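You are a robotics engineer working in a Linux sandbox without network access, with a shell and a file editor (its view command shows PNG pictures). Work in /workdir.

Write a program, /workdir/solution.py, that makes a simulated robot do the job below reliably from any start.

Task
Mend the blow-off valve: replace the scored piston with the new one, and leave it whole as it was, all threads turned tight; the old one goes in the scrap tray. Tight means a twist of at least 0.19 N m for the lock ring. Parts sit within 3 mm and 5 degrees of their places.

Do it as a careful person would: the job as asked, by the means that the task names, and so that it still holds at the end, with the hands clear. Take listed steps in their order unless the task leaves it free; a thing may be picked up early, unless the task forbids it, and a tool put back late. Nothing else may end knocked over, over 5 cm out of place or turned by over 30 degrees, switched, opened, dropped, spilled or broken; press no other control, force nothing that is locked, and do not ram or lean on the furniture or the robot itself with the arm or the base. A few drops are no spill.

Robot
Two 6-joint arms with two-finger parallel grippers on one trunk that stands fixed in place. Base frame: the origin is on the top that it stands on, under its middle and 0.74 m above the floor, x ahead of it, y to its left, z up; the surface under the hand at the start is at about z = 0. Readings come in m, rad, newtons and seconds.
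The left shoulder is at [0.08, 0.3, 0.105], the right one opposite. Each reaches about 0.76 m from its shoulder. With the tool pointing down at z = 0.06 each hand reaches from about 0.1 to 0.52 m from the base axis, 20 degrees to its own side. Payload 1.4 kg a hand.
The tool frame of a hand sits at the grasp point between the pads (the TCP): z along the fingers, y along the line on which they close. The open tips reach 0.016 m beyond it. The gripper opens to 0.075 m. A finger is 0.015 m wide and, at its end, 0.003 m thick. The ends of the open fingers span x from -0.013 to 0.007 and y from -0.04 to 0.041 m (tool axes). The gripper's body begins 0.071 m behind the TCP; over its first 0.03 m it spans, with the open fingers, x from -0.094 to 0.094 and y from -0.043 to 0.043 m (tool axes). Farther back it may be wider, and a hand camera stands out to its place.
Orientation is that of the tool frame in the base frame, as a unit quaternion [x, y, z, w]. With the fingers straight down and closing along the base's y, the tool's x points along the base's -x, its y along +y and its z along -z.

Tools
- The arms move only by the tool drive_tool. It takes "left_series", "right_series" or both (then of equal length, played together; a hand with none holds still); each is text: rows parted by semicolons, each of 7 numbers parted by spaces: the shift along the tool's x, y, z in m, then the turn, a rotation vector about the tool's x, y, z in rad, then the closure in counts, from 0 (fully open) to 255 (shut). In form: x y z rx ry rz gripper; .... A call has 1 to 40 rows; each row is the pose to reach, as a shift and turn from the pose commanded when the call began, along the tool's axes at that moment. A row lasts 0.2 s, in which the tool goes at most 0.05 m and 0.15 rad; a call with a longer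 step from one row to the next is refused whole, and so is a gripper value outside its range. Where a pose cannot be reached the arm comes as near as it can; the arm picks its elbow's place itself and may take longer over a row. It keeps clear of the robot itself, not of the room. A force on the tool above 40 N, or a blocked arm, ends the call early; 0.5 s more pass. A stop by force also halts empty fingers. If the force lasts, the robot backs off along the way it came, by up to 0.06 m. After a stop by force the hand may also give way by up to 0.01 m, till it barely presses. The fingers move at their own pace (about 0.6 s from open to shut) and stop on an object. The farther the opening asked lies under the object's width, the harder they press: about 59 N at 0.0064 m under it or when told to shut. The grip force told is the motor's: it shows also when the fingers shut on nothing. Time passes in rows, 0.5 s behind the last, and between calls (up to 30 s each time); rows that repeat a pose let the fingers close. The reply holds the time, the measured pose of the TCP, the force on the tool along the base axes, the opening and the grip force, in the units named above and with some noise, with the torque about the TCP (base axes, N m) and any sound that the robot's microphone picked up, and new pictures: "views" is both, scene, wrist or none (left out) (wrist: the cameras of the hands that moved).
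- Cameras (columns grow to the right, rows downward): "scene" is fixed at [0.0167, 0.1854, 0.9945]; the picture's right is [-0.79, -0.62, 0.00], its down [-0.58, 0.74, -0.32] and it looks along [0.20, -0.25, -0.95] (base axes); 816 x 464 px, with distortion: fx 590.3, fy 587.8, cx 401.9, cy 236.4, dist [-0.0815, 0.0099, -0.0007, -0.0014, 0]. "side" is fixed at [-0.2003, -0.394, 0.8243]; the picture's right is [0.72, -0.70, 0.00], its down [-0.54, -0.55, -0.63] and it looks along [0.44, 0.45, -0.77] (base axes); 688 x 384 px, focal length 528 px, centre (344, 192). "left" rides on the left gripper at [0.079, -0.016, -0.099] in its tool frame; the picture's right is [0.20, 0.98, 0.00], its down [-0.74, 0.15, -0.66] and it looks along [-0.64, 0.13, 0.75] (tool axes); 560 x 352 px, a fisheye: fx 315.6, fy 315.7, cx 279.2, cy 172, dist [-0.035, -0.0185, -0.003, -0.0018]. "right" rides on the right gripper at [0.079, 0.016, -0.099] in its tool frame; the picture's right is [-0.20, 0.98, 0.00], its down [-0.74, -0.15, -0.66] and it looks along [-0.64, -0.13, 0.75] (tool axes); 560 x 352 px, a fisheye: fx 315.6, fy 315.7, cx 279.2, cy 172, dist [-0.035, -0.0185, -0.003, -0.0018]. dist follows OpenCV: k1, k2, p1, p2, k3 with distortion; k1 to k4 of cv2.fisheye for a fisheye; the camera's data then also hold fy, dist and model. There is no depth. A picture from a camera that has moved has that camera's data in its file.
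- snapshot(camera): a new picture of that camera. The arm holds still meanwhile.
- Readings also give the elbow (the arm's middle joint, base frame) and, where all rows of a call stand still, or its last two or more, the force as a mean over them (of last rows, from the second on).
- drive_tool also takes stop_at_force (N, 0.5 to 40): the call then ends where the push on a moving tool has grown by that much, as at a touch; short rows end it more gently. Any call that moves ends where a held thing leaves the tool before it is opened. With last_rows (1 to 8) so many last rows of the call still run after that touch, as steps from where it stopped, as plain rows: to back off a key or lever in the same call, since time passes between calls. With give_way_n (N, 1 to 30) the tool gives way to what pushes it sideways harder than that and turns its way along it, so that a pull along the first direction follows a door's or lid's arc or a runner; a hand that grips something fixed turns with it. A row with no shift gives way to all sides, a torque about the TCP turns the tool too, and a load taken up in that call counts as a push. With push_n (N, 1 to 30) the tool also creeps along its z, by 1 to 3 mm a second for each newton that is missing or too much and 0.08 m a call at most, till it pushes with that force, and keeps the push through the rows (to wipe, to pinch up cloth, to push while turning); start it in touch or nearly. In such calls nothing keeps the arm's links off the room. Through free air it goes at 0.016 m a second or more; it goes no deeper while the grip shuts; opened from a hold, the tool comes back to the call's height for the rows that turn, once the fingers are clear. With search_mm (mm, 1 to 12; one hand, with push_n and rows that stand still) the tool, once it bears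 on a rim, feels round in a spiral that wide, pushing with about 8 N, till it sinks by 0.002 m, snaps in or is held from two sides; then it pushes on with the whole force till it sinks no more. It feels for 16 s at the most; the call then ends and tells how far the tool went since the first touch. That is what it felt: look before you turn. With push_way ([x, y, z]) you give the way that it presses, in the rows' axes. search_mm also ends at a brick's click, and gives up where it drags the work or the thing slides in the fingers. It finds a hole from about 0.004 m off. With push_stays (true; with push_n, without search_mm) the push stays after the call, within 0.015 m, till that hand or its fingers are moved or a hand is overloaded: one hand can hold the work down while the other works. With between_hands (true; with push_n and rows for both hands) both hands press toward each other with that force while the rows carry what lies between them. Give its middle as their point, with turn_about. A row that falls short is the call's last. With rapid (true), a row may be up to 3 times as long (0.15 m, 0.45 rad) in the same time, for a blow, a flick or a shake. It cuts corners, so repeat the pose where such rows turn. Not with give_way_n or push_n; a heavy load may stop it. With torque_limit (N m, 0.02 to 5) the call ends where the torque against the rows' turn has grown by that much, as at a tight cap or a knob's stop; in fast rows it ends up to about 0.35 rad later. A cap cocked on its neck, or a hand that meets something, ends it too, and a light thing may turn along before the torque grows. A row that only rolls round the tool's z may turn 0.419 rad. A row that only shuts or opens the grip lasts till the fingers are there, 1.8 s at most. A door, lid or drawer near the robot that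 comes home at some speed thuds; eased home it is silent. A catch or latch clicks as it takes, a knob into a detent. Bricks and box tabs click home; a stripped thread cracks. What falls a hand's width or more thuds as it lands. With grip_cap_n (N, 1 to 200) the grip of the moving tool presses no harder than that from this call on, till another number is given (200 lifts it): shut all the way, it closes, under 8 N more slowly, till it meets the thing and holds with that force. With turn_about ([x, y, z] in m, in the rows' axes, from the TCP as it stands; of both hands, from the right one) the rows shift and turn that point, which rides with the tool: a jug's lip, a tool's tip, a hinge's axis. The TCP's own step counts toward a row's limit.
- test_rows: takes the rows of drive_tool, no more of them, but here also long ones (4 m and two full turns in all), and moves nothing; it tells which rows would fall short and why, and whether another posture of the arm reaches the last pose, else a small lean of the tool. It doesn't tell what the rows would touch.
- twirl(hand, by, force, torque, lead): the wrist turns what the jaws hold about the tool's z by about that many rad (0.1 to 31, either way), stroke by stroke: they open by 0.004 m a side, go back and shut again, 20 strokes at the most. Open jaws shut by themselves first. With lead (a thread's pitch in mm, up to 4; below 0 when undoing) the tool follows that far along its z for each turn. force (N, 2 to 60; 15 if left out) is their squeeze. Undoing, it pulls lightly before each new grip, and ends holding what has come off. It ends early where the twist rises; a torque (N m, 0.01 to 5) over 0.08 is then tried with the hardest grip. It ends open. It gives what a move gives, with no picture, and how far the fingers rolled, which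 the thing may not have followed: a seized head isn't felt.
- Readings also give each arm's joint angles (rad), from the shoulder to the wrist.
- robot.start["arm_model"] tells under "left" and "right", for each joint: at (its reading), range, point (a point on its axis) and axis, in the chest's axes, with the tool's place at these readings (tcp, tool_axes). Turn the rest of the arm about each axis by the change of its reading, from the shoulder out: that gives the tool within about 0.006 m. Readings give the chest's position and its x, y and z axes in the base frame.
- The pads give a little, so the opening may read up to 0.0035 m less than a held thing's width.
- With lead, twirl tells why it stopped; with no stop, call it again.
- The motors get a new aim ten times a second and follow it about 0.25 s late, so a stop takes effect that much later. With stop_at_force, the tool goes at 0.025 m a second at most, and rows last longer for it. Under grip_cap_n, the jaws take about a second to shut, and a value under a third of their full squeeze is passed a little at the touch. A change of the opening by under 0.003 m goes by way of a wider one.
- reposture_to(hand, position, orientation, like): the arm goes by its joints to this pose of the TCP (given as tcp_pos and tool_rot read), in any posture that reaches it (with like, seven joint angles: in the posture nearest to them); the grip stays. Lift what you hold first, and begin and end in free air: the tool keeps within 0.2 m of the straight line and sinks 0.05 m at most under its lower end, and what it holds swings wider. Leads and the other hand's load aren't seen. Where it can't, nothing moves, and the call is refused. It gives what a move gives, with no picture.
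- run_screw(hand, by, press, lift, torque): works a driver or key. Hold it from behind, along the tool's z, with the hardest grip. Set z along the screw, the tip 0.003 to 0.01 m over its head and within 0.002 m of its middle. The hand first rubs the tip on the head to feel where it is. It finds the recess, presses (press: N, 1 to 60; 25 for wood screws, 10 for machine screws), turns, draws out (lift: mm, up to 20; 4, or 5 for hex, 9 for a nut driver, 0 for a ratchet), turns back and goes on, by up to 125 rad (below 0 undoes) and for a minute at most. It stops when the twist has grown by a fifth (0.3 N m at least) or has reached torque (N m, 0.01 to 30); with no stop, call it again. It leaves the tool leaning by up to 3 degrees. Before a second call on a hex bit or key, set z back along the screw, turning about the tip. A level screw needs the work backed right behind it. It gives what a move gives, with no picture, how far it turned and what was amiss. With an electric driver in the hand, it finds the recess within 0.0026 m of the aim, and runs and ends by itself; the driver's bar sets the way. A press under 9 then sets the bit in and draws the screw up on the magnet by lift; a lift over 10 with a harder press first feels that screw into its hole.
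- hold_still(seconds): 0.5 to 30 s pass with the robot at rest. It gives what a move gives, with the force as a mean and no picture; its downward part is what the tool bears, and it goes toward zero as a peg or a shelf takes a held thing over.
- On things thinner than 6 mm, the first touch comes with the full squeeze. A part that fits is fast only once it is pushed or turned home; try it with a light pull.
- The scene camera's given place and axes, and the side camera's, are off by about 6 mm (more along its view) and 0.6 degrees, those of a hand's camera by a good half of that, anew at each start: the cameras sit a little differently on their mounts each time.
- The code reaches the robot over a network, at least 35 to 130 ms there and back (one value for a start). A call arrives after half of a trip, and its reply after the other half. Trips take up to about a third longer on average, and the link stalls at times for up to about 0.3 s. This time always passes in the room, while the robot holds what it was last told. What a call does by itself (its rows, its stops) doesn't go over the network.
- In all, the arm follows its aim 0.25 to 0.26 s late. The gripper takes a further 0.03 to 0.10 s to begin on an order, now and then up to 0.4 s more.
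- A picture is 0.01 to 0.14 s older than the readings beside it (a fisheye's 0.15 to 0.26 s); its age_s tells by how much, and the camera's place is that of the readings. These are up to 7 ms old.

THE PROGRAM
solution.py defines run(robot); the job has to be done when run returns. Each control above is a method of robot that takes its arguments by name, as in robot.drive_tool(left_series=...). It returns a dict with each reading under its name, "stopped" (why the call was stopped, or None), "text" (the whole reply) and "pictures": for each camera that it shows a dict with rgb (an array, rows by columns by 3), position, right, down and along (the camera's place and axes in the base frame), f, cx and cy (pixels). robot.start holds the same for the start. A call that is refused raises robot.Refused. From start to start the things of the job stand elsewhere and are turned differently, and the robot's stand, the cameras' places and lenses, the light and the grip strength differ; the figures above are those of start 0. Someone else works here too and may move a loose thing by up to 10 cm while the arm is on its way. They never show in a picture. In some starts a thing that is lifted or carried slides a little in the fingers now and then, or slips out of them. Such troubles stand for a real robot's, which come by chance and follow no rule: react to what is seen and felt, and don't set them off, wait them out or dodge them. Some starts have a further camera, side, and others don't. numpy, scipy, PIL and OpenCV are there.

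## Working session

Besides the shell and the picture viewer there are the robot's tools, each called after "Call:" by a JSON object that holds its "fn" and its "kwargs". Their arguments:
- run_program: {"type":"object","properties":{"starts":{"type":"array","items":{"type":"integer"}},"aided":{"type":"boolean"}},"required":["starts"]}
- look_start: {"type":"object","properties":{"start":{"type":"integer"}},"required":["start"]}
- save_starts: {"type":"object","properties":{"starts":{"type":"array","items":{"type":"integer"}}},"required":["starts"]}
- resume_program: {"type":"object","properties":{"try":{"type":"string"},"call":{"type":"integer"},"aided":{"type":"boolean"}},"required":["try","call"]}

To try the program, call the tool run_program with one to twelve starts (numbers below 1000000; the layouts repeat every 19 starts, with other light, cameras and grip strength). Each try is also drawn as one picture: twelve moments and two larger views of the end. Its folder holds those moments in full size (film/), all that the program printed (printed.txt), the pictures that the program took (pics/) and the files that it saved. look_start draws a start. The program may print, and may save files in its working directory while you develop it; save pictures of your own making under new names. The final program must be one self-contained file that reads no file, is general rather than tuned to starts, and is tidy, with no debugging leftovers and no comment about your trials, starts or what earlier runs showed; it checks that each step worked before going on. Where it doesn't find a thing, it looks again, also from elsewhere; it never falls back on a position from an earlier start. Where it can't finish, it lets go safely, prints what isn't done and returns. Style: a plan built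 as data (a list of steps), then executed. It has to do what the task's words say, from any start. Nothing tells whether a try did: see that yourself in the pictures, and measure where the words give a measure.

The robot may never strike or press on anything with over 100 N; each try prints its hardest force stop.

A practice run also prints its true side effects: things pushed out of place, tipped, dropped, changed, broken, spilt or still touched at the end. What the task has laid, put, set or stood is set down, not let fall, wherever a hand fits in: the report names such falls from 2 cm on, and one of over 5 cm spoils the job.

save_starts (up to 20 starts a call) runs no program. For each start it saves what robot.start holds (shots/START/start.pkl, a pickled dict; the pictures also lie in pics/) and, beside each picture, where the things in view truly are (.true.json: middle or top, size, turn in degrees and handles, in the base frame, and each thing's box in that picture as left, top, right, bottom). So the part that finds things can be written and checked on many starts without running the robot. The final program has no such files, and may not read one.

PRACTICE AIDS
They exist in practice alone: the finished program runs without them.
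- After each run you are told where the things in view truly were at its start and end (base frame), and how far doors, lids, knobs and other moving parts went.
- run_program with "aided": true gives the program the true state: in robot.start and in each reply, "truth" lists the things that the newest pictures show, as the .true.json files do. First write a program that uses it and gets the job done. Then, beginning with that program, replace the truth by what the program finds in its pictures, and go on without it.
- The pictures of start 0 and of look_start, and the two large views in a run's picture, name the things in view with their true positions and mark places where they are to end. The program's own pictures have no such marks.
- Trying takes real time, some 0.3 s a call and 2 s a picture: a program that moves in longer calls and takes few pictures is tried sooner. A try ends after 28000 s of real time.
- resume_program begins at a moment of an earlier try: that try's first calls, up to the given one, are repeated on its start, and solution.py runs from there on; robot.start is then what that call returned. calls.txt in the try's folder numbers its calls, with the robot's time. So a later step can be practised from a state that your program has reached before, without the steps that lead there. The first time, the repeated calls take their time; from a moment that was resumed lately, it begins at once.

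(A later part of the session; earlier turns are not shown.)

```bash
cd /workdir; for d in runs/038_start*; do echo "## $d"; grep -a "^DROP\|^LANDED\|^CHECKED\|^!!\|Traceback\|^== " $d/out.txt | cut -c1-170 | uniq -c | head -60; done | cut -c5- | head -c 28000
```

```text
uns/038_start2041
  1 == 0 survey new piston real 0 cpu 1
  1 == end real 22 cpu 3
  1 == 1 lay_aside lock ring real 22 cpu 3
  1 == end real 320 cpu 10
  1 == 2 lay_aside dome real 320 cpu 10
  1 == end real 386 cpu 13
  1 == 3 lay_aside spring seat real 386 cpu 13
  1 DROP spring seat out r 4 from [-2.2  1.4 96.2]
  1 !! lay_aside (spring seat): the fingers have shut on nothing
  1 CHECKED spring seat True in stack
  1 == end real 463 cpu 17
  1 == 4 lay_aside spring real 463 cpu 17
  1 DROP spring out r 7 from [ 6.7 -2.  91.9]
  1 !! lay_aside (spring): the fingers have shut on nothing
  1 LANDED spring ([64, -153, 12], 90) # 168 FOUND None
  1 CHECKED spring False 
  1 == end real 716 cpu 35
  1 == 5 scrap scored piston real 716 cpu 35
  1 DROP scored piston out r 8 from [ 0.9 -9.1 71.1]
  1 !! scrap (scored piston): the fingers have shut on nothing
  1 LANDED scored piston ([-3, 8, 76], 25) # 269 FOUND None
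  1 CHECKED scored piston False 
  3 !! scrap (scored piston): the scored piston is not where it should be
  1 LANDED scored piston ([-3, 8, 76], 25) # 308 FOUND ([-4, 8, 76], 'tilt 25 way 113', False)
  1 CHECKED scored piston True 
  1 == end real 1081 cpu 78
  1 == 6 put_on new piston real 1081 cpu 78
  1 DROP new piston in r 10 from [ 6.4  5.5 98.9]
  1 !! put_on (new piston): the fingers have shut on nothing
  1 LANDED new piston ([-114, -83, 27], 0) # 392 FOUND None
  1 CHECKED new piston False 
  1 == end real 1240 cpu 88
  1 == 7 put_on spring real 1240 cpu 88
  1 DROP spring in r 9 from [ 7.   4.3 98.2]
  1 !! put_on (spring): the fingers have shut on nothing
  1 CHECKED spring True in stack
  1 == end real 1276 cpu 90
  1 == 8 put_on spring seat real 1276 cpu 90
  1 DROP spring seat in r 7 from [ 5.  -5.5 99.9]
  1 !! put_on (spring seat): the fingers have shut on nothing
  1 LANDED spring seat ([8, -2, 96], 0) # 471 FOUND ([7, -2, 95], 'tilt 1 way 132', False)
  1 CHECKED spring seat True 
  1 CHECKED spring True in stack
  1 == end real 1450 cpu 103
  1 == 9 put_on dome real 1450 cpu 103
  1 DROP dome in r 6 from [ -3.9   1.7 112.4]
  1 !! put_on (dome): the fingers have shut on nothing
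  1 LANDED dome ([-156, 122, 20], 96) # 543 FOUND None
  1 CHECKED dome False 
  1 LANDED spring seat ([-100, 73, 8], 180) # 558 FOUND None
  1 CHECKED spring seat False 
  1 CHECKED spring True in stack
  1 !! put_on (dome): the right hand fell short
  1 !! put_on (dome): the fingers have shut on nothing
  1 !! put_on (dome): the right hand fell short
  1 LANDED dome ([-125, 97, 20], 96) # 776 FOUND None
  1 CHECKED dome False 
  1 CHECKED spring seat True in stack
  1 !! put_on (dome): the fingers did not close on the dome
  1 !! put_on (dome): the dome is not where it should be
uns/038_start2042
  1 == 0 survey new piston real 0 cpu 0
  1 == end real 24 cpu 4
  1 == 1 lay_aside lock ring real 24 cpu 4
  1 == end real 342 cpu 11
  1 == 2 lay_aside dome real 342 cpu 11
  1 DROP dome out r 5 from [  7.2   4.2 107.4]
  1 !! lay_aside (dome): the fingers have shut on nothing
  1 LANDED dome ([72, 57, 20], 96) # 117 FOUND None
  1 CHECKED dome False 
  1 LANDED spring seat ([96, 77, 23], 120) # 133 FOUND None
  1 CHECKED spring seat False 
  1 !! FAILED lay_aside dome the spring seat is nowhere to be seen
uns/038_start2043
  1 == 0 survey new piston real 0 cpu 0
  1 == end real 25 cpu 4
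  1 == 1 lay_aside lock ring real 25 cpu 4
  1 == end real 324 cpu 10
  1 == 2 lay_aside dome real 324 cpu 10
  1 == end real 385 cpu 12
  1 == 3 lay_aside spring seat real 385 cpu 12
  1 == end real 438 cpu 14
  1 == 4 lay_aside spring real 438 cpu 14
  1 == end real 487 cpu 15
  1 == 5 scrap scored piston real 487 cpu 15
  1 DROP scored piston out r 13 from [-13.2  -7.  101.5]
  1 !! scrap (scored piston): the fingers have shut on nothing
  1 LANDED scored piston ([10, 5, 75], 36) # 167 FOUND ([9, 5, 75], 'tilt 37 way 27', False)
  1 CHECKED scored piston True 
  1 == end real 709 cpu 29
  1 == 6 put_on new piston real 709 cpu 29
  1 DROP new piston in r 12 from [13.4  1.4 96.7]
  1 !! put_on (new piston): the fingers have shut on nothing
  1 CHECKED new piston True in stack
  1 == end real 857 cpu 37
  1 == 7 put_on spring real 857 cpu 37
  1 DROP spring in r 3 from [ 1.9  1.7 97.2]
  1 !! put_on (spring): the fingers have shut on nothing
  1 CHECKED spring True in stack
  1 == end real 902 cpu 39
  1 == 8 put_on spring seat real 902 cpu 39
  1 DROP spring seat in r 3 from [ -2.4  -1.3 100.8]
  1 !! put_on (spring seat): the fingers have shut on nothing
  1 CHECKED spring seat True in stack
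  1 == end real 945 cpu 41
  1 == 9 put_on dome real 945 cpu 41
  1 DROP dome in r 4 from [  1.6  -6.5 113.3]
  1 !! put_on (dome): the fingers have shut on nothing
  1 LANDED dome ([65, -42, 26], 81) # 401 FOUND None
  1 CHECKED dome False 
  1 LANDED spring seat ([74, -48, 25], 107) # 417 FOUND None
  1 CHECKED spring seat False 
  1 CHECKED spring True in stack
  2 !! put_on (spring seat): the spring seat is not where it should be
  1 LANDED spring seat None # 498 FOUND None
  1 CHECKED spring seat False 
  1 !! FAILED put_on dome the spring seat is nowhere to be seen
uns/038_start2044
  1 == 0 survey new piston real 0 cpu 1
  1 == end real 24 cpu 3
  1 == 1 lay_aside lock ring real 24 cpu 3
  1 == end real 356 cpu 10
  1 == 2 lay_aside dome real 356 cpu 10
  1 == end real 426 cpu 13
  1 == 3 lay_aside spring seat real 426 cpu 13
  1 DROP spring seat out r 6 from [-0.2 -5.9 96.2]
  1 !! lay_aside (spring seat): the fingers have shut on nothing
  1 LANDED spring seat ([-1, -4, 95], 13) # 139 FOUND ([0, -4, 94], 'tilt 14 way 90', False)
  1 CHECKED spring seat True 
  1 CHECKED spring True in stack
  1 == end real 550 cpu 23
  1 == 4 lay_aside spring real 550 cpu 23
  1 == end real 597 cpu 24
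  1 == 5 scrap scored piston real 597 cpu 24
  1 DROP scored piston out r 13 from [-2.8 12.  90.2]
  1 !! scrap (scored piston): the fingers have shut on nothing
  1 LANDED scored piston ([2, -10, 75], 44) # 206 FOUND ([3, -10, 75], 'tilt 46 way -70', False)
  1 CHECKED scored piston True 
  1 == end real 893 cpu 47
  1 == 6 put_on new piston real 893 cpu 47
  1 DROP new piston in r 6 from [ 7.1 -0.3 80.5]
  1 !! put_on (new piston): the fingers have shut on nothing
  1 LANDED new piston ([-12, 1, 74], 58) # 325 FOUND ([-12, 1, 74], 'tilt 57 way 173', False)
  1 CHECKED new piston True 
  1 == end real 1127 cpu 65
  1 == 7 put_on spring real 1127 cpu 65
  1 DROP spring in r 8 from [ 7.7 -3.3 97. ]
  1 !! put_on (spring): the fingers have shut on nothing
  1 LANDED spring ([166, -181, 12], 90) # 401 FOUND None
  1 CHECKED spring False 
  1 !! put_on (spring): something is in the way of the spring
  1 == end real 1442 cpu 97
  1 == 8 put_on spring seat real 1442 cpu 97
  1 DROP spring seat in r 6 from [ -2.9   4.1 100.4]
  1 !! put_on (spring seat): the fingers have shut on nothing
  1 CHECKED spring seat True in stack
  1 == end real 1484 cpu 98
  1 == 9 put_on dome real 1484 cpu 98
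  1 DROP dome in r 8 from [  7.7   1.2 111.1]
  1 !! put_on (dome): the fingers have shut on nothing
  1 LANDED dome ([102, -17, 20], 96) # 517 FOUND None
  1 CHECKED dome False 
  1 LANDED spring seat ([126, -35, 23], 111) # 532 FOUND None
  1 CHECKED spring seat False 
  1 !! FAILED put_on dome the spring seat is nowhere to be seen
uns/038_start2045
  1 == 0 survey new piston real 0 cpu 1
  1 == end real 24 cpu 3
  1 == 1 lay_aside lock ring real 24 cpu 3
  1 DROP lock ring out r 3 from [  1.5  -2.4 124.1]
  1 !! lay_aside (lock ring): the fingers have shut on nothing
  1 LANDED lock ring ([0, 0, 96], 22) # 96 FOUND ([0, 0, 97], 'tilt 23 way -110', False)
  1 CHECKED lock ring True 
  1 == end real 429 cpu 18
  1 == 2 lay_aside dome real 429 cpu 18
  1 == end real 489 cpu 20
  1 == 3 lay_aside spring seat real 489 cpu 20
  1 DROP spring seat out r 4 from [-3.  -4.  98.8]
  1 !! lay_aside (spring seat): the fingers have shut on nothing
  1 LANDED spring seat ([-3, -3, 95], 13) # 162 FOUND ([-3, -3, 95], 'tilt 13 way 50', False)
  1 CHECKED spring seat True 
  1 CHECKED spring True in stack
  1 == end real 610 cpu 29
  1 == 4 lay_aside spring real 610 cpu 29
  1 == end real 662 cpu 31
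  1 == 5 scrap scored piston real 662 cpu 31
  1 DROP scored piston out r 3 from [ 5.4  7.1 93. ]
  1 !! scrap (scored piston): the fingers have shut on nothing
  1 LANDED scored piston ([14, -104, 27], 0) # 245 FOUND None
  1 CHECKED scored piston False 
  1 == end real 872 cpu 47
  1 == 6 put_on new piston real 872 cpu 47
  1 DROP new piston in r 9 from [-1.5 -9.6 85.3]
  1 !! put_on (new piston): the fingers have shut on nothing
  1 LANDED new piston ([11, 7, 68], 84) # 300 FOUND ([12, 7, 68], 'tilt 83 way 33', False)
  1 CHECKED new piston True 
  1 == end real 1179 cpu 68
  1 == 7 put_on spring real 1179 cpu 68
  1 DROP spring in r 4 from [ 4.9 -0.6 97.6]
  1 !! put_on (spring): the fingers have shut on nothing
  1 CHECKED spring True in stack
  1 == end real 1222 cpu 69
  1 == 8 put_on spring seat real 1222 cpu 69
  1 DROP spring seat in r 6 from [ 7.1  0.8 99.6]
  1 !! put_on (spring seat): the fingers have shut on nothing
  1 LANDED spring seat ([4, -1, 95], 13) # 429 FOUND ([4, -1, 94], 'tilt 12 way 166', False)
  1 CHECKED spring seat True 
  1 CHECKED spring True in stack
  1 == end real 1401 cpu 83
  1 == 9 put_on dome real 1401 cpu 83
  1 DROP dome in r 4 from [  5.1  -5.3 112.1]
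  1 !! put_on (dome): the fingers have shut on nothing
  1 LANDED dome ([110, -178, 31], 0) # 498 FOUND None
  1 CHECKED dome False 
  1 LANDED spring seat ([-119, -95, 14], 90) # 514 FOUND None
  1 CHECKED spring seat False 
  1 CHECKED spring True in stack
  1 == end real 1831 cpu 115
  1 == 10 screw_on lock ring real 1831 cpu 115
  1 DROP lock ring in r 10 from [  9.5  -4.8 134. ]
  1 !! screw_on (lock ring): the fingers have shut on nothing
  1 LANDED lock ring ([1, -1, 97], 27) # 629 FOUND ([1, -1, 98], 'tilt 28 way -50', False)
  1 CHECKED lock ring True 
  1 !! The lock ring is home, at a twist of 0.71 N m as read.
  1 == end real 2548 cpu 139
  1 == 11 withdraw lock ring real 2548 cpu 139
uns/038_start2046
  1 == 0 survey new piston real 0 cpu 1
  1 == end real 23 cpu 3
  1 == 1 lay_aside lock ring real 23 cpu 3
  1 == end real 324 cpu 9
  1 == 2 lay_aside dome real 324 cpu 9
  1 == end real 392 cpu 11
  1 == 3 lay_aside spring seat real 392 cpu 11
  1 DROP spring seat out r 7 from [ 5.6  4.7 95.3]
  1 !! lay_aside (spring seat): the fingers have shut on nothing
  1 LANDED spring seat ([2, 2, 95], 12) # 138 FOUND ([2, 3, 95], 'tilt 11 way -126', False)
  1 CHECKED spring seat True 
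  1 CHECKED spring True in stack
  1 == end real 514 cpu 22
  1 == 4 lay_aside spring real 514 cpu 22
  1 == end real 554 cpu 23
  1 == 5 scrap scored piston real 554 cpu 23
  1 DROP scored piston out r 14 from [-12.   -4.   74.3]
  1 !! scrap (scored piston): the fingers have shut on nothing
  1 LANDED scored piston ([8, 5, 76], 32) # 202 FOUND ([7, 6, 76], 'tilt 34 way 36', False)
  1 CHECKED scored piston True 
  1 == end real 767 cpu 40
  1 == 6 put_on new piston real 767 cpu 40
  1 DROP new piston in r 13 from [15.5  1.8 89.7]
  1 !! put_on (new piston): the fingers have shut on nothing
  1 LANDED new piston ([6, 100, 16], 90) # 289 FOUND None
  1 CHECKED new piston False 
  1 !! put_on (new piston): the left hand fell short
  1 == end real 1097 cpu 61
  1 == 7 put_on spring real 1097 cpu 61
  1 DROP spring in r 4 from [ 4.4  0.7 98.1]
  1 !! put_on (spring): the fingers have shut on nothing
  1 CHECKED spring True in stack
  1 == end real 1133 cpu 62
  1 == 8 put_on spring seat real 1133 cpu 62
  1 DROP spring seat in r 5 from [  4.4  -1.9 101.4]
  1 !! put_on (spring seat): the fingers have shut on nothing
  1 CHECKED spring seat True in stack
  1 == end real 1168 cpu 64
  1 == 9 put_on dome real 1168 cpu 64
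  1 DROP dome in r 4 from [  1.2   3.3 113. ]
  1 !! put_on (dome): the fingers have shut on nothing
  1 LANDED dome ([-71, 115, 20], 96) # 467 FOUND None
  1 CHECKED dome False 
  1 CHECKED spring seat True in stack
  1 !! put_on (dome): stopped in row 11 (right hand): the held thing left the tool; the commanded pose is now the measured one
  1 LANDED dome ([-66, 200, 20], 96) # 568 FOUND None
  1 CHECKED dome False 
  1 CHECKED spring seat True in stack
  1 !! put_on (dome): the dome is not where it should be
  4 !! put_on (dome): the right hand fell short
  1 !! put_on (dome): the dome is not where it should be
  1 LANDED dome ([-66, 200, 20], 96) # 779 FOUND None
  1 CHECKED dome False 
  1 CHECKED spring seat True in stack
  1 !! put_on (dome): the dome is not where it should be
  1 LANDED dome ([-66, 200, 20], 96) # 811 FOUND None
  1 CHECKED dome False 
  1 CHECKED spring seat True in stack
  1 !! put_on (dome): the left hand fell short
  1 !! FAILED put_on dome 10 attempts failed
uns/038_start2047
  1 == 0 survey new piston real 0 cpu 1
  1 == end real 23 cpu 4
  1 == 1 lay_aside lock ring real 23 cpu 4
  1 == end real 335 cpu 10
  1 == 2 lay_aside dome real 335 cpu 10
  1 DROP dome out r 9 from [  7.5  -4.1 102.2]
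  1 !! lay_aside (dome): the fingers have shut on nothing
  1 CHECKED dome True in stack
  1 !! lay_aside (dome): the dome slid in the fingers
  1 CHECKED dome True in stack
  1 == end real 502 cpu 17
  1 == 3 lay_aside spring seat real 502 cpu 17
  1 == end real 555 cpu 20
  1 == 4 lay_aside spring real 555 cpu 20
  1 DROP spring out r 4 from [ 1.3 -2.5 91.5]
  1 !! lay_aside (spring): the fingers have shut on nothing
  1 CHECKED spring True in stack
  1 == end real 637 cpu 24
  1 == 5 scrap scored piston real 637 cpu 24
  1 DROP scored piston out r 10 from [ 13.4   6.7 102.8]
  1 !! scrap (scored piston): the fingers have shut on nothing
  1 LANDED scored piston ([-133, 72, 16], 90) # 236 FOUND None
  1 CHECKED scored piston False 
  1 == end real 938 cpu 47
  1 == 6 put_on new piston real 938 cpu 47
  1 DROP new piston in r 6 from [ 6.1  9.  77.9]
  1 !! put_on (new piston): the fingers have shut on nothing
  1 CHECKED new piston True in stack
  1 == end real 986 cpu 50
  1 == 7 put_on spring real 986 cpu 50
  1 DROP spring in r 9 from [-6.9  5.6 98.1]
  1 !! put_on (spring): the fingers have shut on nothing
  1 LANDED spring ([-196, 70, 12], 90) # 379 FOUND None
  1 CHECKED spring False 
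  9 !! put_on (spring): the spring does not go into its place
  1 !! FAILED put_on spring 10 attempts failed
uns/038_start2048
  1 == 0 survey new piston real 0 cpu 1
  1 == end real 25 cpu 4
  1 == 1 lay_aside lock ring real 25 cpu 4
  1 == end real 343 cpu 10
  1 == 2 lay_aside dome real 343 cpu 10
  1 == end real 410 cpu 12
  1 == 3 lay_aside spring seat real 410 cpu 12
  1 DROP spring seat out r 5 from [ 2.8  3.1 94.5]
  1 !! lay_aside (spring seat): the fingers have shut on nothing
  1 CHECKED spring seat True in stack
  1 == end real 511 cpu 18
  1 == 4 lay_aside spring real 511 cpu 18
  1 DROP spring out r 6 from [ 5.6 -0.8 92. ]
  1 !! lay_aside (spring): the fingers have shut on nothing
  1 CHECKED spring True in stack
  1 == end real 594 cpu 21
  1 == 5 scrap scored piston real 594 cpu 21
  1 DROP scored piston out r 3 from [ 1.9  2.  96.6]
  1 !! scrap (scored piston): the fingers have shut on nothing
  1 LANDED scored piston ([-2, -13, 68], 84) # 230 FOUND ([-2, -14, 67], 'tilt 85 way -99', False)
  1 CHECKED scored piston True 
  1 == end real 925 cpu 46
  1 == 6 put_on new piston real 925 cpu 46
  1 DROP new piston in r 14 from [14.6 -4.3 88.6]
  1 !! put_on (new piston): the fingers have shut on nothing
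  1 LANDED new piston ([-10, 3, 75], 40) # 438 FOUND ([-10, 3, 75], 'tilt 39 way 165', False)
  1 CHECKED new piston True 
  1 == end real 1121 cpu 62
  1 == 7 put_on spring real 1121 cpu 62
  1 DROP spring in r 3 from [-2.1  1.8 97.3]
  1 !! put_on (spring): the fingers have shut on nothing
  1 CHECKED spring True in stack
  1 == end real 1160 cpu 63
  1 == 8 put_on spring seat real 1160 cpu 63
  1 DROP spring seat in r 4 from [  4.   -3.2 100.7]
  1 !! put_on (spring seat): the fingers have shut on nothing
  1 LANDED spring seat ([3, -2, 95], 11) # 529 FOUND ([2, -2, 94], 'tilt 11 way 143', False)
  1 CHECKED spring seat True 
  1 CHECKED spring True in stack
  1 == end real 1355 cpu 81
  1 == 9 put_on dome real 1355 cpu 81
  1 DROP dome in r 7 from [  6.1  -4.1 113. ]
  1 !! put_on (dome): the fingers have shut on nothing
  1 LANDED dome ([57, -179, 20], 96) # 611 FOUND None
  1 CHECKED dome False 
  1 CHECKED spring seat True in stack
  9 !! put_on (dome): the fingers did not close on the dome
  1 !! FAILED put_on dome 10 attempts failed
```

```bash
cd /workdir; f=runs/038_start2047/out.txt; n=$(grep -an "DROP new piston" $f | cut -d: -f1); sed -n "$n,+60p" $f | grep -av stance | cut -c1-200; grep -a "truth.*new piston" $f | uniq | cut -c1-120 | tail -12
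```

```text
DROP new piston in r 6 from [ 6.1  9.  77.9]
#347 2 t596 r [  1.7   4.4 132.7] tilt [3.1 4.1] roll -0 F [1.2, 2.4, 1.2] Tz 0.01 w 19.0 0.0 part [ 5.5  9.6 82.3]
#348 3 t597 r [  2.1   4.8 158.3] tilt [5.1 7.2] roll -0 F [1.5, 1.3, -0.5] Tz 0.0 w 19.0 0.1 part [  7.7  12.7 108.4]
!! put_on (new piston): the fingers have shut on nothing
-- recover new piston
-- free_hand
#350 1 t599 r [  2.3   4.7 158.3] tilt [5.1 7.2] roll -0 F [-0.1, 0.3, -0.9] Tz -0.03 w 35.0 0.2
-- check_valve new piston
#351 8 t602 r [-10.1 -13.  157.3] tilt [4.  5.8] roll -0 F [-3.6, -3.3, -3.7] Tz 0.01 w 35.0 0.1
      fit valve 0.76 [ 0.2  0.1  0.2  0.1  0.  -0.2] at 
      fit scored piston 0.55 [-2.   1.1 -1.8 -0.9 -0.7  0. ] at [263.3 -19.1  28.2]
      fit scored piston 0.56 [-2.1  1.2 -4.8 -0.4 -0.8  0. ] at [263.3 -19.   29.3]
      colour new piston 0.55 0.27
      lift_of new piston -0.0007292298301303964
      truth new piston [265 -29  75] y-116 t29
CHECKED new piston True in stack
kept 352 
== end real 986 cpu 50
kept 352 
== 7 put_on spring real 986 cpu 50
-- pick_up spring right
#353 15 t606 r [  84.6 -125.1  107.1] tilt [0.  0.1] roll 54 F [-4.7, -2.6, -1.9] Tz -0.08 w 35.0 0.1
#354 1 t607 r [  84.4 -125.8  107.3] tilt [-0.1 -0.1] roll 54 F [-1.4, -1.3, -0.9] Tz 0.0 w 46.0 0.0
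      fit spring 0.85 [-1.9 -0.3 -0.  -0.7  0.2 -0.1] at [ 349.9 -131.6   -2.4]
      fit spring 0.85 [-1.9 -0.3 -0.1 -0.7  0.2 -0. ] at [ 349.9 -131.6   -2.4]
      colour spring 0.91 0.00
      found spring (array([ 349.9, -131.4,   -2.4]), 'tilt 1 way 76')
      truth piston spring [ 352 -130   16] y-62 t0
#356 2 t609 r [  84.7 -126.4  107.2] tilt [-0.1 -0.1] roll 54 F [-1.0, 1.1, 0.2] Tz -0.02 w 46.0 0.0
#357 10 t611 r [  84.6 -113.4   54. ] tilt [-0.2 -0.1] roll 52 F [1.7, 1.7, -0.5] Tz 0.02 w 46.0 0.0
      fit spring 0.79 [-0.3  0.7  0.4  0.1  0.2  0.1] at [ 349.7 -130.8   -2. ]
      fit spring 0.79 [-0.3  0.7  0.4  0.1  0.2  0.1] at [ 349.7 -130.8   -2. ]
      colour spring 0.91 0.00
      found spring (array([ 349.7, -130.8,   -2. ]), 'tilt 0 way -35')
      truth piston spring [ 352 -130   16] y-62 t0
#359 8 t614 r [  84.2 -112.3   26. ] tilt [ 0.2 -0.1] roll 52 F [-6.2, -3.8, -0.4] Tz -0.04 w 46.0 0.0
      fit spring 0.82 [-0.3  0.2 -0.4 -0.1 -0.2 -0. ] at [ 349.4 -130.6   -2.4]
      fit spring 0.82 [-0.3  0.3 -0.4 -0.1 -0.1 -0. ] at [ 349.4 -130.5   -2.4]
      colour spring 0.95 0.00
      found spring (array([ 349.4, -130.5,   -2.4]), 'tilt 0 way 135')
      truth piston spring [ 352 -130   16] y-62 t0
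-- grip spring
#361 1 {'grip_cap_n': 35} t616 r [  84.5 -112.3   26.1] tilt [0.2 0.2] roll 51 F [-0.6, 0.2, 0.4] Tz -0.02 w 23.6 31.5
      truth piston spring [ 352 -130   16] y-62 t0
      fit spring 0.79 [-0.5  0.2  0.  -0.2 -0.2  0. ] at [-2.2  0.2 28.6]
      hold [-2.2  0.2 28.6] lean -0.0
#363 4 t617 r [  84.3 -112.3   48. ] tilt [-0.1 -0.3] roll 52 F [-0.2, 0.5, -1.5] Tz -0.01 w 23.6 31.3 part [  84.4 -110.2   19.4]
#364 19 t622 r [ -8.9   2.5 126.5] tilt [1.7 2.4] roll -2 F [-1.3, -1.8, -1.9] Tz -0.05 w 23.2 35.0 part [-6.9  5.6 98.1]
DROP spring in r 9 from [-6.9  5.6 98.1]
#365 2 t623 r [ -8.4   4.1 130. ] tilt [1.9 2.6] roll -2 F [-0.8, -0.8, -0.7] Tz 0.0 w 31.2 0.1 part [ -6.3   7.4 101.6]
#366 2 t624 r [ -8.4   3.3 156.1] tilt [4.6 6.7] roll -1 F [-1.0, -0.4, -0.8] Tz -0.03 w 31.2 0.0 part [ -4.9   8.6 128.1]
!! put_on (spring): the fingers have shut on nothing
-- recover spring
      truth new piston [182 112  27] y-13 t0
      truth new piston [178 125  27] y-39 t0
      truth new piston [178 125  27] y-39 t1
      truth new piston [265 -29  75] y-116 t29
```

```bash
cd /workdir; f=runs/038_start2047/out.txt; n=$(grep -an "LANDED spring" $f | cut -d: -f1); m=$(grep -an "does not go into" $f | head -1| cut -d: -f1); sed -n "$n,${m}p" $f | grep -av "stance\|try\|colour" | cut -c1-180 | tail -120
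```

```text
      fit spring 0.78 [-0.1  0.4  0.8  0.1 -0.2 -0. ] at [273.3 140.2  16. ]
      fit spring 0.78 [ 0.   0.3  0.8  0.1 -0.2 -0.1] at [273.3 140.2  16. ]
      found spring (array([259.1, 132.8,   3.6]), 'tilt 90 way -152')
      truth piston spring [258 129  12] y118 t90
-- grip spring
#676 1 {'grip_cap_n': 35} t808 r [-13.9 148.   24.3] tilt [35.7 18.8] roll -38 F [1.2, 6.7, 0.9] Tz 0.06 w 23.2 32.7
      truth piston spring [259 129  12] y118 t90
      fit spring 0.77 [-1.4 -0.3  0.4  0.3 -0.6  0. ] at [-13.2  -0.3  24.1]
      hold [-13.2  -0.3  24.1] lean -45.8
#678 4 t810 r [-13.4 147.7  45.6] tilt [35.7 18.6] roll -38 F [1.3, -0.7, -1.7] Tz 0.02 w 23.2 32.6 part [ 10.1 159.6  37.7]
-- set_down
#679 40 t819 r [  -3.4 -342.7   83.9] tilt [-2.7 32. ] roll -67 F [-3.7, 5.3, -0.7] Tz 0.0 w 23.2 32.6 part [  -3.6 -340.1   56.5]
#680 6 t820 r [  -2.8 -340.4   67.4] tilt [-3.6 37.7] roll -67 F [-4.5, 3.1, -0.6] Tz 0.01 w 23.2 33.0 part [  -3.5 -334.4   40.6]
      truth piston spring [ 267 -355   60] y24 t5
      fit spring 0.84 [ 0.9  0.1 -1.2 -0.1 -0.3 -0. ] at [-12.3  -0.2  23. ]
      hold [-12.3  -0.2  23. ] lean -46.0
#682 6 t822 r [  -3.9 -340.9   33.6] tilt [-3.3 37.7] roll -67 F [0.4, -0.3, 0.1] Tz -0.01 w 23.2 32.2 part [  -4.4 -335.     8.2]
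-- touch_down
#683 8 t824 r [  -4.8 -342.8   24.8] tilt [-3.4 37.7] roll -67 F [0.5, -0.7, 0.2] Tz -0.05 w 23.2 32.6 part [  -5.5 -336.8   -0.5]
#684 6 t826 r [  -5.1 -341.7   24.3] tilt [-3.4 38.3] roll -68 F [1.7, -1.4, 0.8] Tz 0.08 w 23.2 31.8 part [  -5.9 -335.4   -0.9]
#685 2 t827 r [  -5.8 -341.    24.3] tilt [-3.5 38.4] roll -68 F [1.9, -0.6, 0.7] Tz -0.01 w 23.2 32.2 part [  -6.6 -334.7   -1. ]
-- release
#686 1 t828 r [  -6.1 -341.1   24.3] tilt [-3.5 38.3] roll -68 F [0.6, -1.0, 1.4] Tz 0.03 w 45.2 0.1
#687 11 t831 r [  -6.2 -320.8  111.1] tilt [0.3 0.4] roll -73 F [0.8, -1.7, 0.3] Tz 0.03 w 45.2 0.1
      fit spring 0.84 [ 1.9 -3.6 -1.9  0.1  0.7 -0.2] at [ 260.6 -357.4   -2.8]
      fit spring 0.84 [ 1.9 -3.6 -1.9  0.1  0.7 -0.2] at [ 260.6 -357.4   -2.8]
      found spring (array([ 260.8, -357.4,   -2.8]), 'tilt 1 way -7')
      truth piston spring [ 266 -356   16] y23 t0
      found spring (array([ 260.8, -357.4,   -2.8]), 'tilt 1 way -7')
      truth piston spring [ 266 -356   16] y23 t0
-- pick_up spring right
#689 19 t837 r [ -19.6 -333.   108.1] tilt [-0.1  0.3] roll -0 F [0.3, 0.1, -0.3] Tz 0.0 w 45.2 0.0
#690 1 t838 r [ -19.8 -333.4  108.3] tilt [-0.1  0.3] roll -0 F [-5.3, 2.5, -3.4] Tz -0.08 w 46.8 0.0
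      fit spring 0.83 [-0.  -1.2  0.3 -0.6  0.8 -0.3] at [ 260.8 -358.6   -2.5]
      fit spring 0.84 [-0.1 -1.2  0.4 -0.6  0.8 -0.5] at [ 260.8 -358.6   -2.4]
      found spring (array([ 261. , -358.4,   -2.4]), 'tilt 1 way 35')
      truth piston spring [ 266 -356   16] y23 t0
#692 2 t839 r [ -19.8 -333.   108.3] tilt [-0.1  0.3] roll -0 F [-0.7, 0.3, -1.3] Tz -0.05 w 46.8 0.1
#693 10 t842 r [  -6.2 -338.3   55.7] tilt [0.1 0. ] roll 0 F [-4.8, 3.5, -1.4] Tz -0.04 w 46.8 0.1
      fit spring 0.81 [ 0.2  0.5  0.5 -0.3  0.5 -0. ] at [ 261.2 -357.9   -1.9]
      fit spring 0.81 [ 0.2  0.5  0.5 -0.3  0.5 -0. ] at [ 261.2 -357.9   -1.9]
      found spring (array([ 261.3, -357.8,   -1.9]), 'tilt 1 way 30')
      truth piston spring [ 266 -356   16] y23 t0
#695 8 t844 r [  -5.9 -338.5   26. ] tilt [-0.1  0.1] roll 0 F [-4.5, 1.9, -1.8] Tz -0.06 w 46.8 0.0
      fit spring 0.83 [-0.4 -0.1 -0.3 -0.2  0.6 -0. ] at [ 261.  -357.9   -2.3]
      fit spring 0.83 [-0.4 -0.1 -0.3 -0.2  0.6 -0. ] at [ 260.9 -357.9   -2.2]
      found spring (array([ 261.1, -357.8,   -2.3]), 'tilt 1 way 17')
      truth piston spring [ 266 -356   16] y23 t0
-- grip spring
#697 1 {'grip_cap_n': 35} t846 r [  -5.4 -337.4   26.1] tilt [-0.1  0.1] roll -0 F [-1.7, -0.5, -0.5] Tz -0.03 w 23.2 32.6
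      truth piston spring [ 265 -357   16] y24 t0
      fit spring 0.84 [ 0.2 -0.1 -0.4  0.2  0.8  0. ] at [-1.  -0.1 28. ]
      hold [-1.  -0.1 28. ] lean 0.6
#699 4 t848 r [  -5.8 -337.    49.3] tilt [-0.2  0.1] roll -0 F [0.0, -0.6, -1.5] Tz 0.0 w 23.2 33.6 part [  -5.  -337.4   21.3]
#700 32 t855 r [ -0.9  -0.7 126.8] tilt [2.  2.7] roll 0 F [0.3, -0.9, -0.4] Tz -0.04 w 23.2 33.1 part [ 0.8  1.4 98.9]
      truth piston spring [265 -20 115] y95 t3
      fit spring 0.82 [ 0.3  0.2 -0.4  0.   0.1 -0. ] at [-0.7  0.1 27.6]
      hold [-0.7  0.1 27.6] lean 0.8
      fit valve 0.74 [-0.2  0.4  0.2  0.1 -0.3 -0.2] at 
-- lower_in spring
#702 6 t857 r [  0.7  -0.1 117.7] tilt [0.4 0.9] roll 0 F [0.5, 1.2, -0.2] Tz 0.04 w 23.2 33.1 part [ 1.3  0.9 90.1]
#703 6 t859 r [ -0.5   0.9 116.2] tilt [0.4 1.4] roll 0 F [2.8, 1.8, 1.2] Tz 0.02 w 23.2 32.5 part [ 0.   2.1 88.6]
#704 6 t861 r [  0.1   0.2 116. ] tilt [0.4 1.1] roll -0 F [1.3, 2.2, 0.7] Tz -0.01 w 23.2 33.0 part [ 0.6  1.4 88.4]
      truth piston spring [265 -19 105] y94 t1
      fit spring 0.79 [ 0.3  0.2 -0.3 -0.1  0.2  0. ] at [-0.7  0.1 27.6]
      hold [-0.7  0.1 27.6] lean 0.8
      fit valve 0.74 [-0.1 -0.8 -0.  -0.2 -0.1  0.2] at 
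#706 6 t863 r [ -0.1  -0.4 117. ] tilt [0.5 1.1] roll -0 F [0.8, 1.0, 1.3] Tz -0.02 w 23.2 32.8 part [ 0.5  0.7 89.4]
      truth piston spring [265 -19 106] y94 t1
      fit spring 0.81 [ 0.1  0.2 -0.2 -0.1  0.   0. ] at [-0.9  0.1 27.8]
      hold [-0.9  0.1 27.8] lean 0.7
      fit valve 0.76 [-0.3 -0.4 -0.4 -0.   0.1 -0.2] at 
#708 6 t865 r [ -0.8   0.8 117.6] tilt [0.8 1.3] roll 0 F [3.0, 2.4, 2.4] Tz 0.04 w 23.2 32.7 part [ 0.1  2.2 89.8]
#709 6 t867 r [  0.1  -0.5 117.4] tilt [0.7 1.6] roll -0 F [-1.3, -0.2, -0.7] Tz 0.02 w 23.2 32.4 part [ 0.9  1.1 89.6]
      truth piston spring [265 -19 106] y94 t1
      fit spring 0.80 [ 0.2  0.3 -0.2 -0.1  0.   0. ] at [-0.8  0.2 27.7]
      hold [-0.8  0.2 27.7] lean 0.7
      fit valve 0.75 [ 0.3 -0.7  0.8 -0.1  0.   0.1] at 
#711 8 t870 r [  1.8   5.  107.8] tilt [2.1 3.4] roll -0 F [4.1, 4.1, 11.9] Tz 0.05 w 23.2 32.9 part [ 3.2  7.5 80.2]
#712 6 t871 r [  1.6   4.9 107.8] tilt [2.7 4.2] roll -0 F [0.2, 1.2, 10.6] Tz 0.06 w 23.2 32.9 part [ 3.3  7.7 80.3]
#713 6 t873 r [  1.3   4.9 107.6] tilt [2.7 4.4] roll 0 F [-2.6, -2.4, 8.8] Tz 0.05 w 23.2 32.6 part [ 3.   7.8 80.1]
      truth piston spring [267 -15  98] y95 t4
      fit spring 0.82 [ 0.8  0.1 -0.5  0.2  1.1  0. ] at [-0.3 -0.1 27.4]
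      hold [-0.3 -0.1 27.4] lean 1.7
      fit valve 0.74 [-0.1  0.5 -0.6  0.   0.   0.1] at 
#715 6 t875 r [  1.5   4.3 108.3] tilt [3.1 5.2] roll -0 F [-1.0, -0.2, 9.9] Tz 0.03 w 23.2 33.0 part [ 3.2  7.  81. ]
#716 6 t877 r [  1.6   4.7 108.1] tilt [3. 5.] roll -0 F [0.3, 1.8, 11.0] Tz 0.06 w 23.2 32.7 part [ 3.3  7.2 80.9]
#717 6 t879 r [  1.3   4.9 107.9] tilt [3.  5.4] roll -0 F [2.0, 2.3, 11.6] Tz 0.03 w 23.2 32.4 part [ 2.9  7.7 80.7]
      truth piston spring [267 -14  98] y95 t4
      fit spring 0.78 [ 0.5  0.2 -0.4  0.   1.1  0. ] at [-0.5  0.1 27.6]
      hold [-0.5  0.1 27.6] lean 1.7
      fit valve 0.74 [ 0.5  0.2  0.   0.  -0.1 -0.1] at 
#719 6 t881 r [ -0.1   5.8 107.8] tilt [3.  5.3] roll -0 F [1.0, 0.8, 12.9] Tz -0.07 w 23.2 33.4 part [ 1.5  8.8 80.4]
#720 6 t883 r [  0.8   5.2 108. ] tilt [3.  5.3] roll -0 F [0.1, 1.5, 11.4] Tz 0.04 w 23.2 32.7 part [ 2.5  8.2 80.6]
#721 6 t885 r [  0.8   5.2 107.9] tilt [3.  5.4] roll -0 F [-0.5, 1.3, 11.2] Tz 0.04 w 23.2 32.7 part [ 2.5  8.2 80.5]
      truth piston spring [266 -13  97] y95 t4
      fit spring 0.78 [ 0.6  0.1 -0.4 -0.1  1.3  0. ] at [-0.4  0.  27.6]
      hold [-0.4  0.  27.6] lean 1.9
      fit valve 0.73 [ 0.7 -0.  -0.3  0.  -0.2 -0.1] at 
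-- touch_down
#723 7 t887 r [  0.4   5.5 108.4] tilt [2.7 4.9] roll -1 F [-0.2, -0.2, 7.2] Tz 0.04 w 23.2 32.8 part [ 1.9  8.2 80.9]
      truth piston spring [266 -13  97] y95 t4
      fit spring 0.77 [ 0.7  0.1 -0.5 -0.1  1.3  0. ] at [-0.3  0.  27.5]
      hold [-0.3  0.  27.5] lean 1.9
      fit valve 0.73 [-0.   0.1 -0.1 -0.  -0.1  0. ] at 
#725 18 t892 r [  0.6   5.3 108.5] tilt [2.1 4.3] roll -1 F [-2.5, -0.3, 4.4] Tz -0.01 w 23.2 33.4 part [ 1.8  7.7 81.1]
-- touch_down
#726 7 t894 r [  0.2   5.4 108.4] tilt [2.7 4.8] roll -0 F [-0.3, -0.7, 7.7] Tz 0.07 w 23.2 33.1 part [ 1.7  7.9 81.1]
      truth piston spring [266 -13  97] y95 t4
      fit spring 0.80 [ 0.7  0.1 -0.5 -0.1  1.4  0. ] at [-0.3 -0.  27.5]
      hold [-0.3 -0.  27.5] lean 2.0
      fit valve 0.73 [-0.1 -0.2  0.1 -0.1 -0.  -0.1] at 
#728 18 t898 r [  0.7   5.4 108.4] tilt [2.1 4.3] roll -0 F [-3.7, -2.8, 3.1] Tz -0.02 w 23.2 32.6 part [ 1.9  7.7 81. ]
-- touch_down
#729 7 t900 r [  0.4   5.4 108.3] tilt [2.6 4.7] roll -0 F [-0.9, 1.4, 7.6] Tz 0.01 w 23.2 32.4 part [ 1.9  8.  80.9]
      truth piston spring [266 -13  97] y95 t3
      fit spring 0.79 [ 0.8  0.2 -0.5 -0.2  1.3  0. ] at [-0.3  0.  27.5]
      hold [-0.3  0.  27.5] lean 2.0
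      fit valve 0.74 [ 0.2  0.1 -0.2 -0.   0.  -0.1] at 
!! put_on (spring): the spring does not go into its place
```

```bash
cd /workdir; f=runs/038_start2046/out.txt; n=$(grep -an "LANDED dome" $f | head -1 | cut -d: -f1); sed -n "$n,\$p" $f | grep -av "try\|colour\|  fit \|hold" | awk '/stance/{c++; if(c>4) next} !/stance/{c=0} {print}' | cut -c1-170 | head -150
```

```text
LANDED dome ([-71, 115, 20], 96) # 467 FOUND None
CHECKED dome False 
-- locate dome
-- park
#468 29 t815 l [-68.  442.6 153.9] tilt [ 0.  -0.1] roll 0 F [0.8, 0.3, 0.5] Tz -0.05 w 75.0 0.0
      found dome (array([143.5, 201.8,  -0.9]), 'tilt 97 way -66')
      truth valve dome [144 196  20] y27 t96
-- park
-- check_valve spring seat
-- park
      stance l [215.3  80.7  85. ] r 269 score 1.00 roll -0.0 lean 0.00
#471 40 t826 l [ -8.   12.7 155.5] tilt [-0.4 -0.8] roll 1 F [1.4, -2.0, 0.6] Tz -0.03 w 75.0 0.0
#472 3 t827 l [ -8.9  13.5 156. ] tilt [-0.1 -0.1] roll -0 F [-0.3, -0.2, -0.8] Tz 0.01 w 75.0 0.1
      lift_of spring seat -0.0008866115821372506
      truth spring seat [215  79  93] y18 t0
CHECKED spring seat True in stack
      stance l [215.3  80.7  56. ] r 269 score 1.00 roll -0.0 lean 0.00
      stance l [143.5 201.8  -0.9] r 129 score 0.91 roll 0.9 lean 0.00
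      stance r [215.3  80.7  56. ] r 411 score 0.85 roll -1.5 lean 0.00
      stance r [143.5 201.8  -0.9] r 509 score -0.13 roll 1.8 lean 0.00
-- pick_up dome right
-- park
#481 40 t837 l [-68.1 441.7 154.1] tilt [-0.5 -0.1] roll -0 F [-4.0, -4.5, -5.2] Tz -0.04 w 75.0 0.0
#482 2 t838 l [-67.8 443.1 153.9] tilt [-0.2  0.1] roll -0 F [0.6, -0.5, 0.6] Tz 0.0 w 75.0 0.0
      stance r [143.5 201.8  -0.9] r 509 score -0.45 roll 0.6 lean 0.30
#483 40 t848 r [133.1 -79.3 157.1] tilt [8.2 8.6] roll 28 F [5.0, 4.2, 2.9] Tz -0.07 w 35.0 0.2
#484 18 t852 r [-51.4  74.2 109.1] tilt [ 2.4 11. ] roll 37 F [0.8, 4.8, 1.3] Tz -0.04 w 35.0 0.0
#485 1 t853 r [-51.1  74.1 108.7] tilt [ 2.4 11. ] roll 37 F [0.1, -0.5, 0.3] Tz -0.02 w 58.0 0.0
      found dome (array([142. , 202.7,  -1.5]), 'tilt 96 way -66')
      truth valve dome [144 196  20] y27 t96
      found dome (array([142. , 202.7,  -1.5]), 'tilt 96 way -66')
      truth valve dome [144 196  20] y27 t96
#487 2 t855 r [-51.1  74.  108.7] tilt [ 2.4 11. ] roll 37 F [-0.8, -0.3, 0.5] Tz 0.02 w 58.0 0.1
#488 11 t858 r [-71.2 118.1  70.6] tilt [-6.7 15.6] roll 34 F [-0.6, -1.6, 0.3] Tz 0.01 w 58.0 0.0
      found dome (array([140.8, 201.5,   0.5]), 'tilt 95 way -66')
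      truth valve dome [144 196  20] y27 t96
#490 9 t860 r [-72.1 116.8  24.1] tilt [-6.7 15.6] roll 33 F [1.4, 5.0, 1.0] Tz -0.03 w 58.0 0.1
      found dome (array([140.1, 200.8,   2.7]), 'tilt 96 way -66')
      truth valve dome [144 196  20] y27 t96
#492 6 t862 r [-73.2 114.8  24.6] tilt [-7.1 15.1] roll 33 F [-1.1, -2.8, -0.8] Tz -0.06 w 58.0 0.0
#493 6 t864 r [-74.5 116.5  27.8] tilt [-6.9 15.6] roll 33 F [-0.1, 1.8, 0.8] Tz 0.06 w 58.0 0.0
      found dome (array([140., 201.,   3.]), 'tilt 96 way -66')
      truth valve dome [144 196  20] y27 t96
-- grip dome
#495 1 {'grip_cap_n': 35} t866 r [-73.7 116.6  26.5] tilt [-6.9 15.6] roll 33 F [-2.3, -9.3, 0.6] Tz -0.07 w 36.1 32.3
      truth valve dome [144 196  20] y27 t96
#497 3 t867 r [-74.  115.7  51.9] tilt [-6.7 15.8] roll 33 F [-0.6, -2.3, -2.6] Tz 0.0 w 36.1 31.6 part [-87.7 147.3  50.9]
      stance l [110.  35.   0.] r 270 score 0.67 roll 0.6 lean 0.00
      stance l [110.  20.   0.] r 284 score 0.69 roll 0.6 lean 0.00
      stance l [110.   5.   0.] r 299 score 0.41 roll 0.6 lean 0.00
      stance l [110. -10.   0.] r 314 score 0.57 roll 0.3 lean 0.00
-- set_down
      stance r [  80. -115.    0.] r 186 score 0.82 roll 0.9 lean 0.21
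   # 554 drive_tool STOP stopped in row 11 (right hand): the held thing left the tool; the commanded pose is now the measured one
   # 554 drive_tool TEXT ['heard: thud']
!! put_on (dome): stopped in row 11 (right hand): the held thing left the tool; the commanded pose is now the measured one
-- recover dome
-- free_hand
#555 1 t879 r [-70.3  20.7 155. ] tilt [ 2.4 10.3] roll 35 F [-0.6, -3.0, -2.0] Tz 0.01 w 35.0 0.1
-- check_valve dome
-- park
#556 40 t887 r [ 111.9 -436.1  192.1] tilt [ 8.6 -1.9] roll 13 F [3.1, 0.4, 1.3] Tz 0.05 w 35.0 0.1
#557 18 t892 r [ -66.4 -601.8  155. ] tilt [-0.   0.2] roll -1 F [-0.4, 0.3, -1.0] Tz -0.04 w 35.0 0.1
      stance l [215.3  80.7  56. ] r 269 score 1.00 roll -0.0 lean 0.00
#558 36 t900 l [-10.   12.  191.5] tilt [ 3.4 -5.1] roll 1 F [0.1, -3.1, 1.9] Tz 0.07 w 75.0 0.2
      lift_of dome None
      truth valve dome [149 281  20] y-180 t96
-- circle
#560 1 t901 l [-11.7  11.9 190.9] tilt [ 3.6 -4.9] roll 1 F [0.1, 0.5, -0.2] Tz 0.0 w 75.0 0.1
#561 12 t904 l [-47.2  64.7 155.4] tilt [ 0.2 -0.2] roll 0 F [-0.2, 0.2, -0.8] Tz -0.02 w 75.0 0.1
#563 19 t909 l [-75.6   4.4 139.7] tilt [-0.   0.2] roll 67 F [0.4, 0.5, -0.3] Tz -0.03 w 75.0 0.1
#565 28 t916 l [ 21.5  71.7 140. ] tilt [0.1 0.1] roll -67 F [-0.7, 0.3, 0.1] Tz 0.01 w 75.0 0.2
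#567 19 t920 l [-28.7  40.9 154.7] tilt [ 0.  -0.2] roll 0 F [1.9, -4.4, 2.5] Tz 0.1 w 75.0 0.1
LANDED dome ([-66, 200, 20], 96) # 568 FOUND None
CHECKED dome False 
-- locate dome
-- park
#569 29 t934 l [-66.8 443.  154.2] tilt [-0.1  0. ] roll 0 F [0.0, 0.8, 0.3] Tz 0.02 w 75.0 0.1
      found dome (array([146.1, 277.2,  -0. ]), 'tilt 96 way -112')
      truth valve dome [149 281  20] y-180 t96
-- park
-- check_valve spring seat
-- park
      stance l [215.3  80.7  85. ] r 269 score 1.00 roll -0.0 lean 0.00
#572 40 t947 l [ -9.9  11.6 155.3] tilt [-0.2 -0.4] roll 1 F [1.0, -1.0, -2.1] Tz -0.11 w 75.0 0.1
#573 3 t948 l [-10.   12.7 155.5] tilt [-0.1  0.1] roll 0 F [0.2, 0.4, -0.5] Tz 0.01 w 75.0 0.1
      lift_of spring seat -0.00039124083120675723
      truth spring seat [215  79  93] y18 t0
CHECKED spring seat True in stack
      stance l [215.3  80.7  56. ] r 269 score 1.00 roll -0.0 lean 0.00
      stance l [146.1 277.2  -0. ] r 89 score -1.00 roll 1.8 lean 0.00
      stance r [215.3  80.7  56. ] r 411 score 0.85 roll -1.5 lean 0.00
      stance r [146.1 277.2  -0. ] r 584 score -1.00 roll 0.0 lean 0.00
-- pick_up dome right
-- park
#592 40 t959 l [-66.5 443.5 154.8] tilt [0.8 0.2] roll 1 F [1.9, 3.0, 1.6] Tz -0.04 w 75.0 0.1
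#593 3 t960 l [-66.7 443.  154.7] tilt [ 0.3 -0.1] roll 1 F [1.0, 0.9, 1.1] Tz 0.01 w 75.0 0.0
      stance r [146.1 277.2  -0. ] r 584 score -0.85 roll -0.2 lean 0.55
#594 40 t970 r [155.2 -74.1 155.7] tilt [10.5 10.1] roll -11 F [-5.7, -6.3, -4.1] Tz 0.06 w 35.0 0.1
#595 21 t975 r [-102.8  122.2  109.7] tilt [ 2.1 19.4] roll -15 F [-2.1, -13.8, -4.0] Tz 0.0 w 35.0 0.1
#596 1 t976 r [-102.   122.4  111.8] tilt [ 2.3 19.8] roll -15 F [-0.5, -3.6, -1.2] Tz -0.02 w 58.0 0.1
      found dome None
      truth valve dome [149 281  20] y-180 t96
      found dome None
      truth valve dome [149 281  20] y-180 t96
!! put_on (dome): the dome is not where it should be
-- recover dome
-- free_hand
-- locate dome
-- park
#598 40 t985 r [ 139.5 -486.7  153.4] tilt [ 3. -1.] roll -6 F [-4.2, 2.0, -2.7] Tz 0.07 w 58.0 0.1
#599 22 t990 r [ -64.4 -604.7  154.9] tilt [0.2 0.2] roll -1 F [-0.4, -0.2, 1.3] Tz -0.04 w 58.0 0.1
      found dome (array([149.4, 275.9,   0.1]), 'tilt 96 way -120')
      truth valve dome [149 281  20] y-180 t96
-- park
      stance l [215.3  80.7  56. ] r 269 score 1.00 roll -0.0 lean 0.00
      stance l [149.4 275.9   0.1] r 92 score -1.00 roll 1.8 lean 0.00
      stance r [215.3  80.7  56. ] r 411 score 0.85 roll -1.5 lean 0.00
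      stance r [149.4 275.9   0.1] r 583 score -1.00 roll 0.0 lean 0.00
-- pick_up dome right
-- park
      stance r [149.4 275.9   0.1] r 583 score -0.78 roll -0.4 lean 0.78
#619 40 t1003 r [134.7 -78.7 156.7] tilt [9.  9.3] roll -19 F [-7.4, -8.1, -4.6] Tz 0.08 w 58.0 0.1
#620 21 t1008 r [-122.6  100.5  108.6] tilt [ 1.1 13.8] roll -25 F [-1.4, -13.0, -4.4] Tz 0.0 w 58.0 0.0
#621 1 t1009 r [-122.2  100.5  109.1] tilt [ 1.  13.9] roll -25 F [0.5, -1.1, -1.0] Tz 0.0 w 58.0 0.0
      found dome (array([149.5, 287.1,   0. ]), 'tilt 95 way 61')
      truth valve dome [149 281  20] y-180 t96
      found dome (array([149.5, 287.1,   0. ]), 'tilt 95 way 61')
      truth valve dome [149 281  20] y-180 t96
      stance l [149.5 287.1   0. ] r 90 score -1.00 roll 1.2 lean -0.72
      stance r [149.5 287.1   0. ] r 594 score -1.04 roll -0.4 lean -0.72
      stance l [149.5 287.1   0. ] r 90 score -1.00 roll 1.2 lean 0.00
      stance r [149.5 287.1   0. ] r 594 score -0.97 roll -0.4 lean 0.55
-- pick_up dome right
      stance r [149.5 287.1   0. ] r 594 score -0.97 roll -0.4 lean 0.55
#626 13 t1014 r [-105.   135.1  110.6] tilt [ 2. 22.] roll -22 F [-1.6, -0.1, 3.1] Tz -0.09 w 58.0 0.0
#627 1 t1014 r [-105.6  135.3  110.8] tilt [ 2. 22.] roll -22 F [0.6, -1.0, -0.3] Tz -0.02 w 58.0 0.0
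      found dome (array([148.8, 285.4,   1.2]), 'tilt 95 way 61')
      truth valve dome [149 281  20] y-180 t96
      found dome (array([148.8, 285.4,   1.2]), 'tilt 95 way 61')
      truth valve dome [149 281  20] y-180 t96
#629 2 t1016 r [-105.9  135.5  112.9] tilt [ 2.1 22.3] roll -22 F [-1.1, -5.5, -5.2] Tz -0.03 w 58.0 0.0
   # 630 drive_tool TEXT ['right hand out of reach, approached as far as the arm can: row 9 (row 9: the arm would meet the other arm; short by 0.008 m and 0.035 rad)']
!! put_on (dome): the right hand fell short
-- recover dome
-- free_hand
-- locate dome
-- park
#631 40 t1028 r [ 183.8 -445.2  142.2] tilt [ 5.7 -0.5] roll -10 F [-1.7, 0.8, -1.1] Tz 0.0 w 58.0 0.0
#632 25 t1034 r [ -64.4 -599.6  142.5] tilt [0.3 0.9] roll -1 F [0.0, 0.0, 0.1] Tz 0.02 w 58.0 0.1
```

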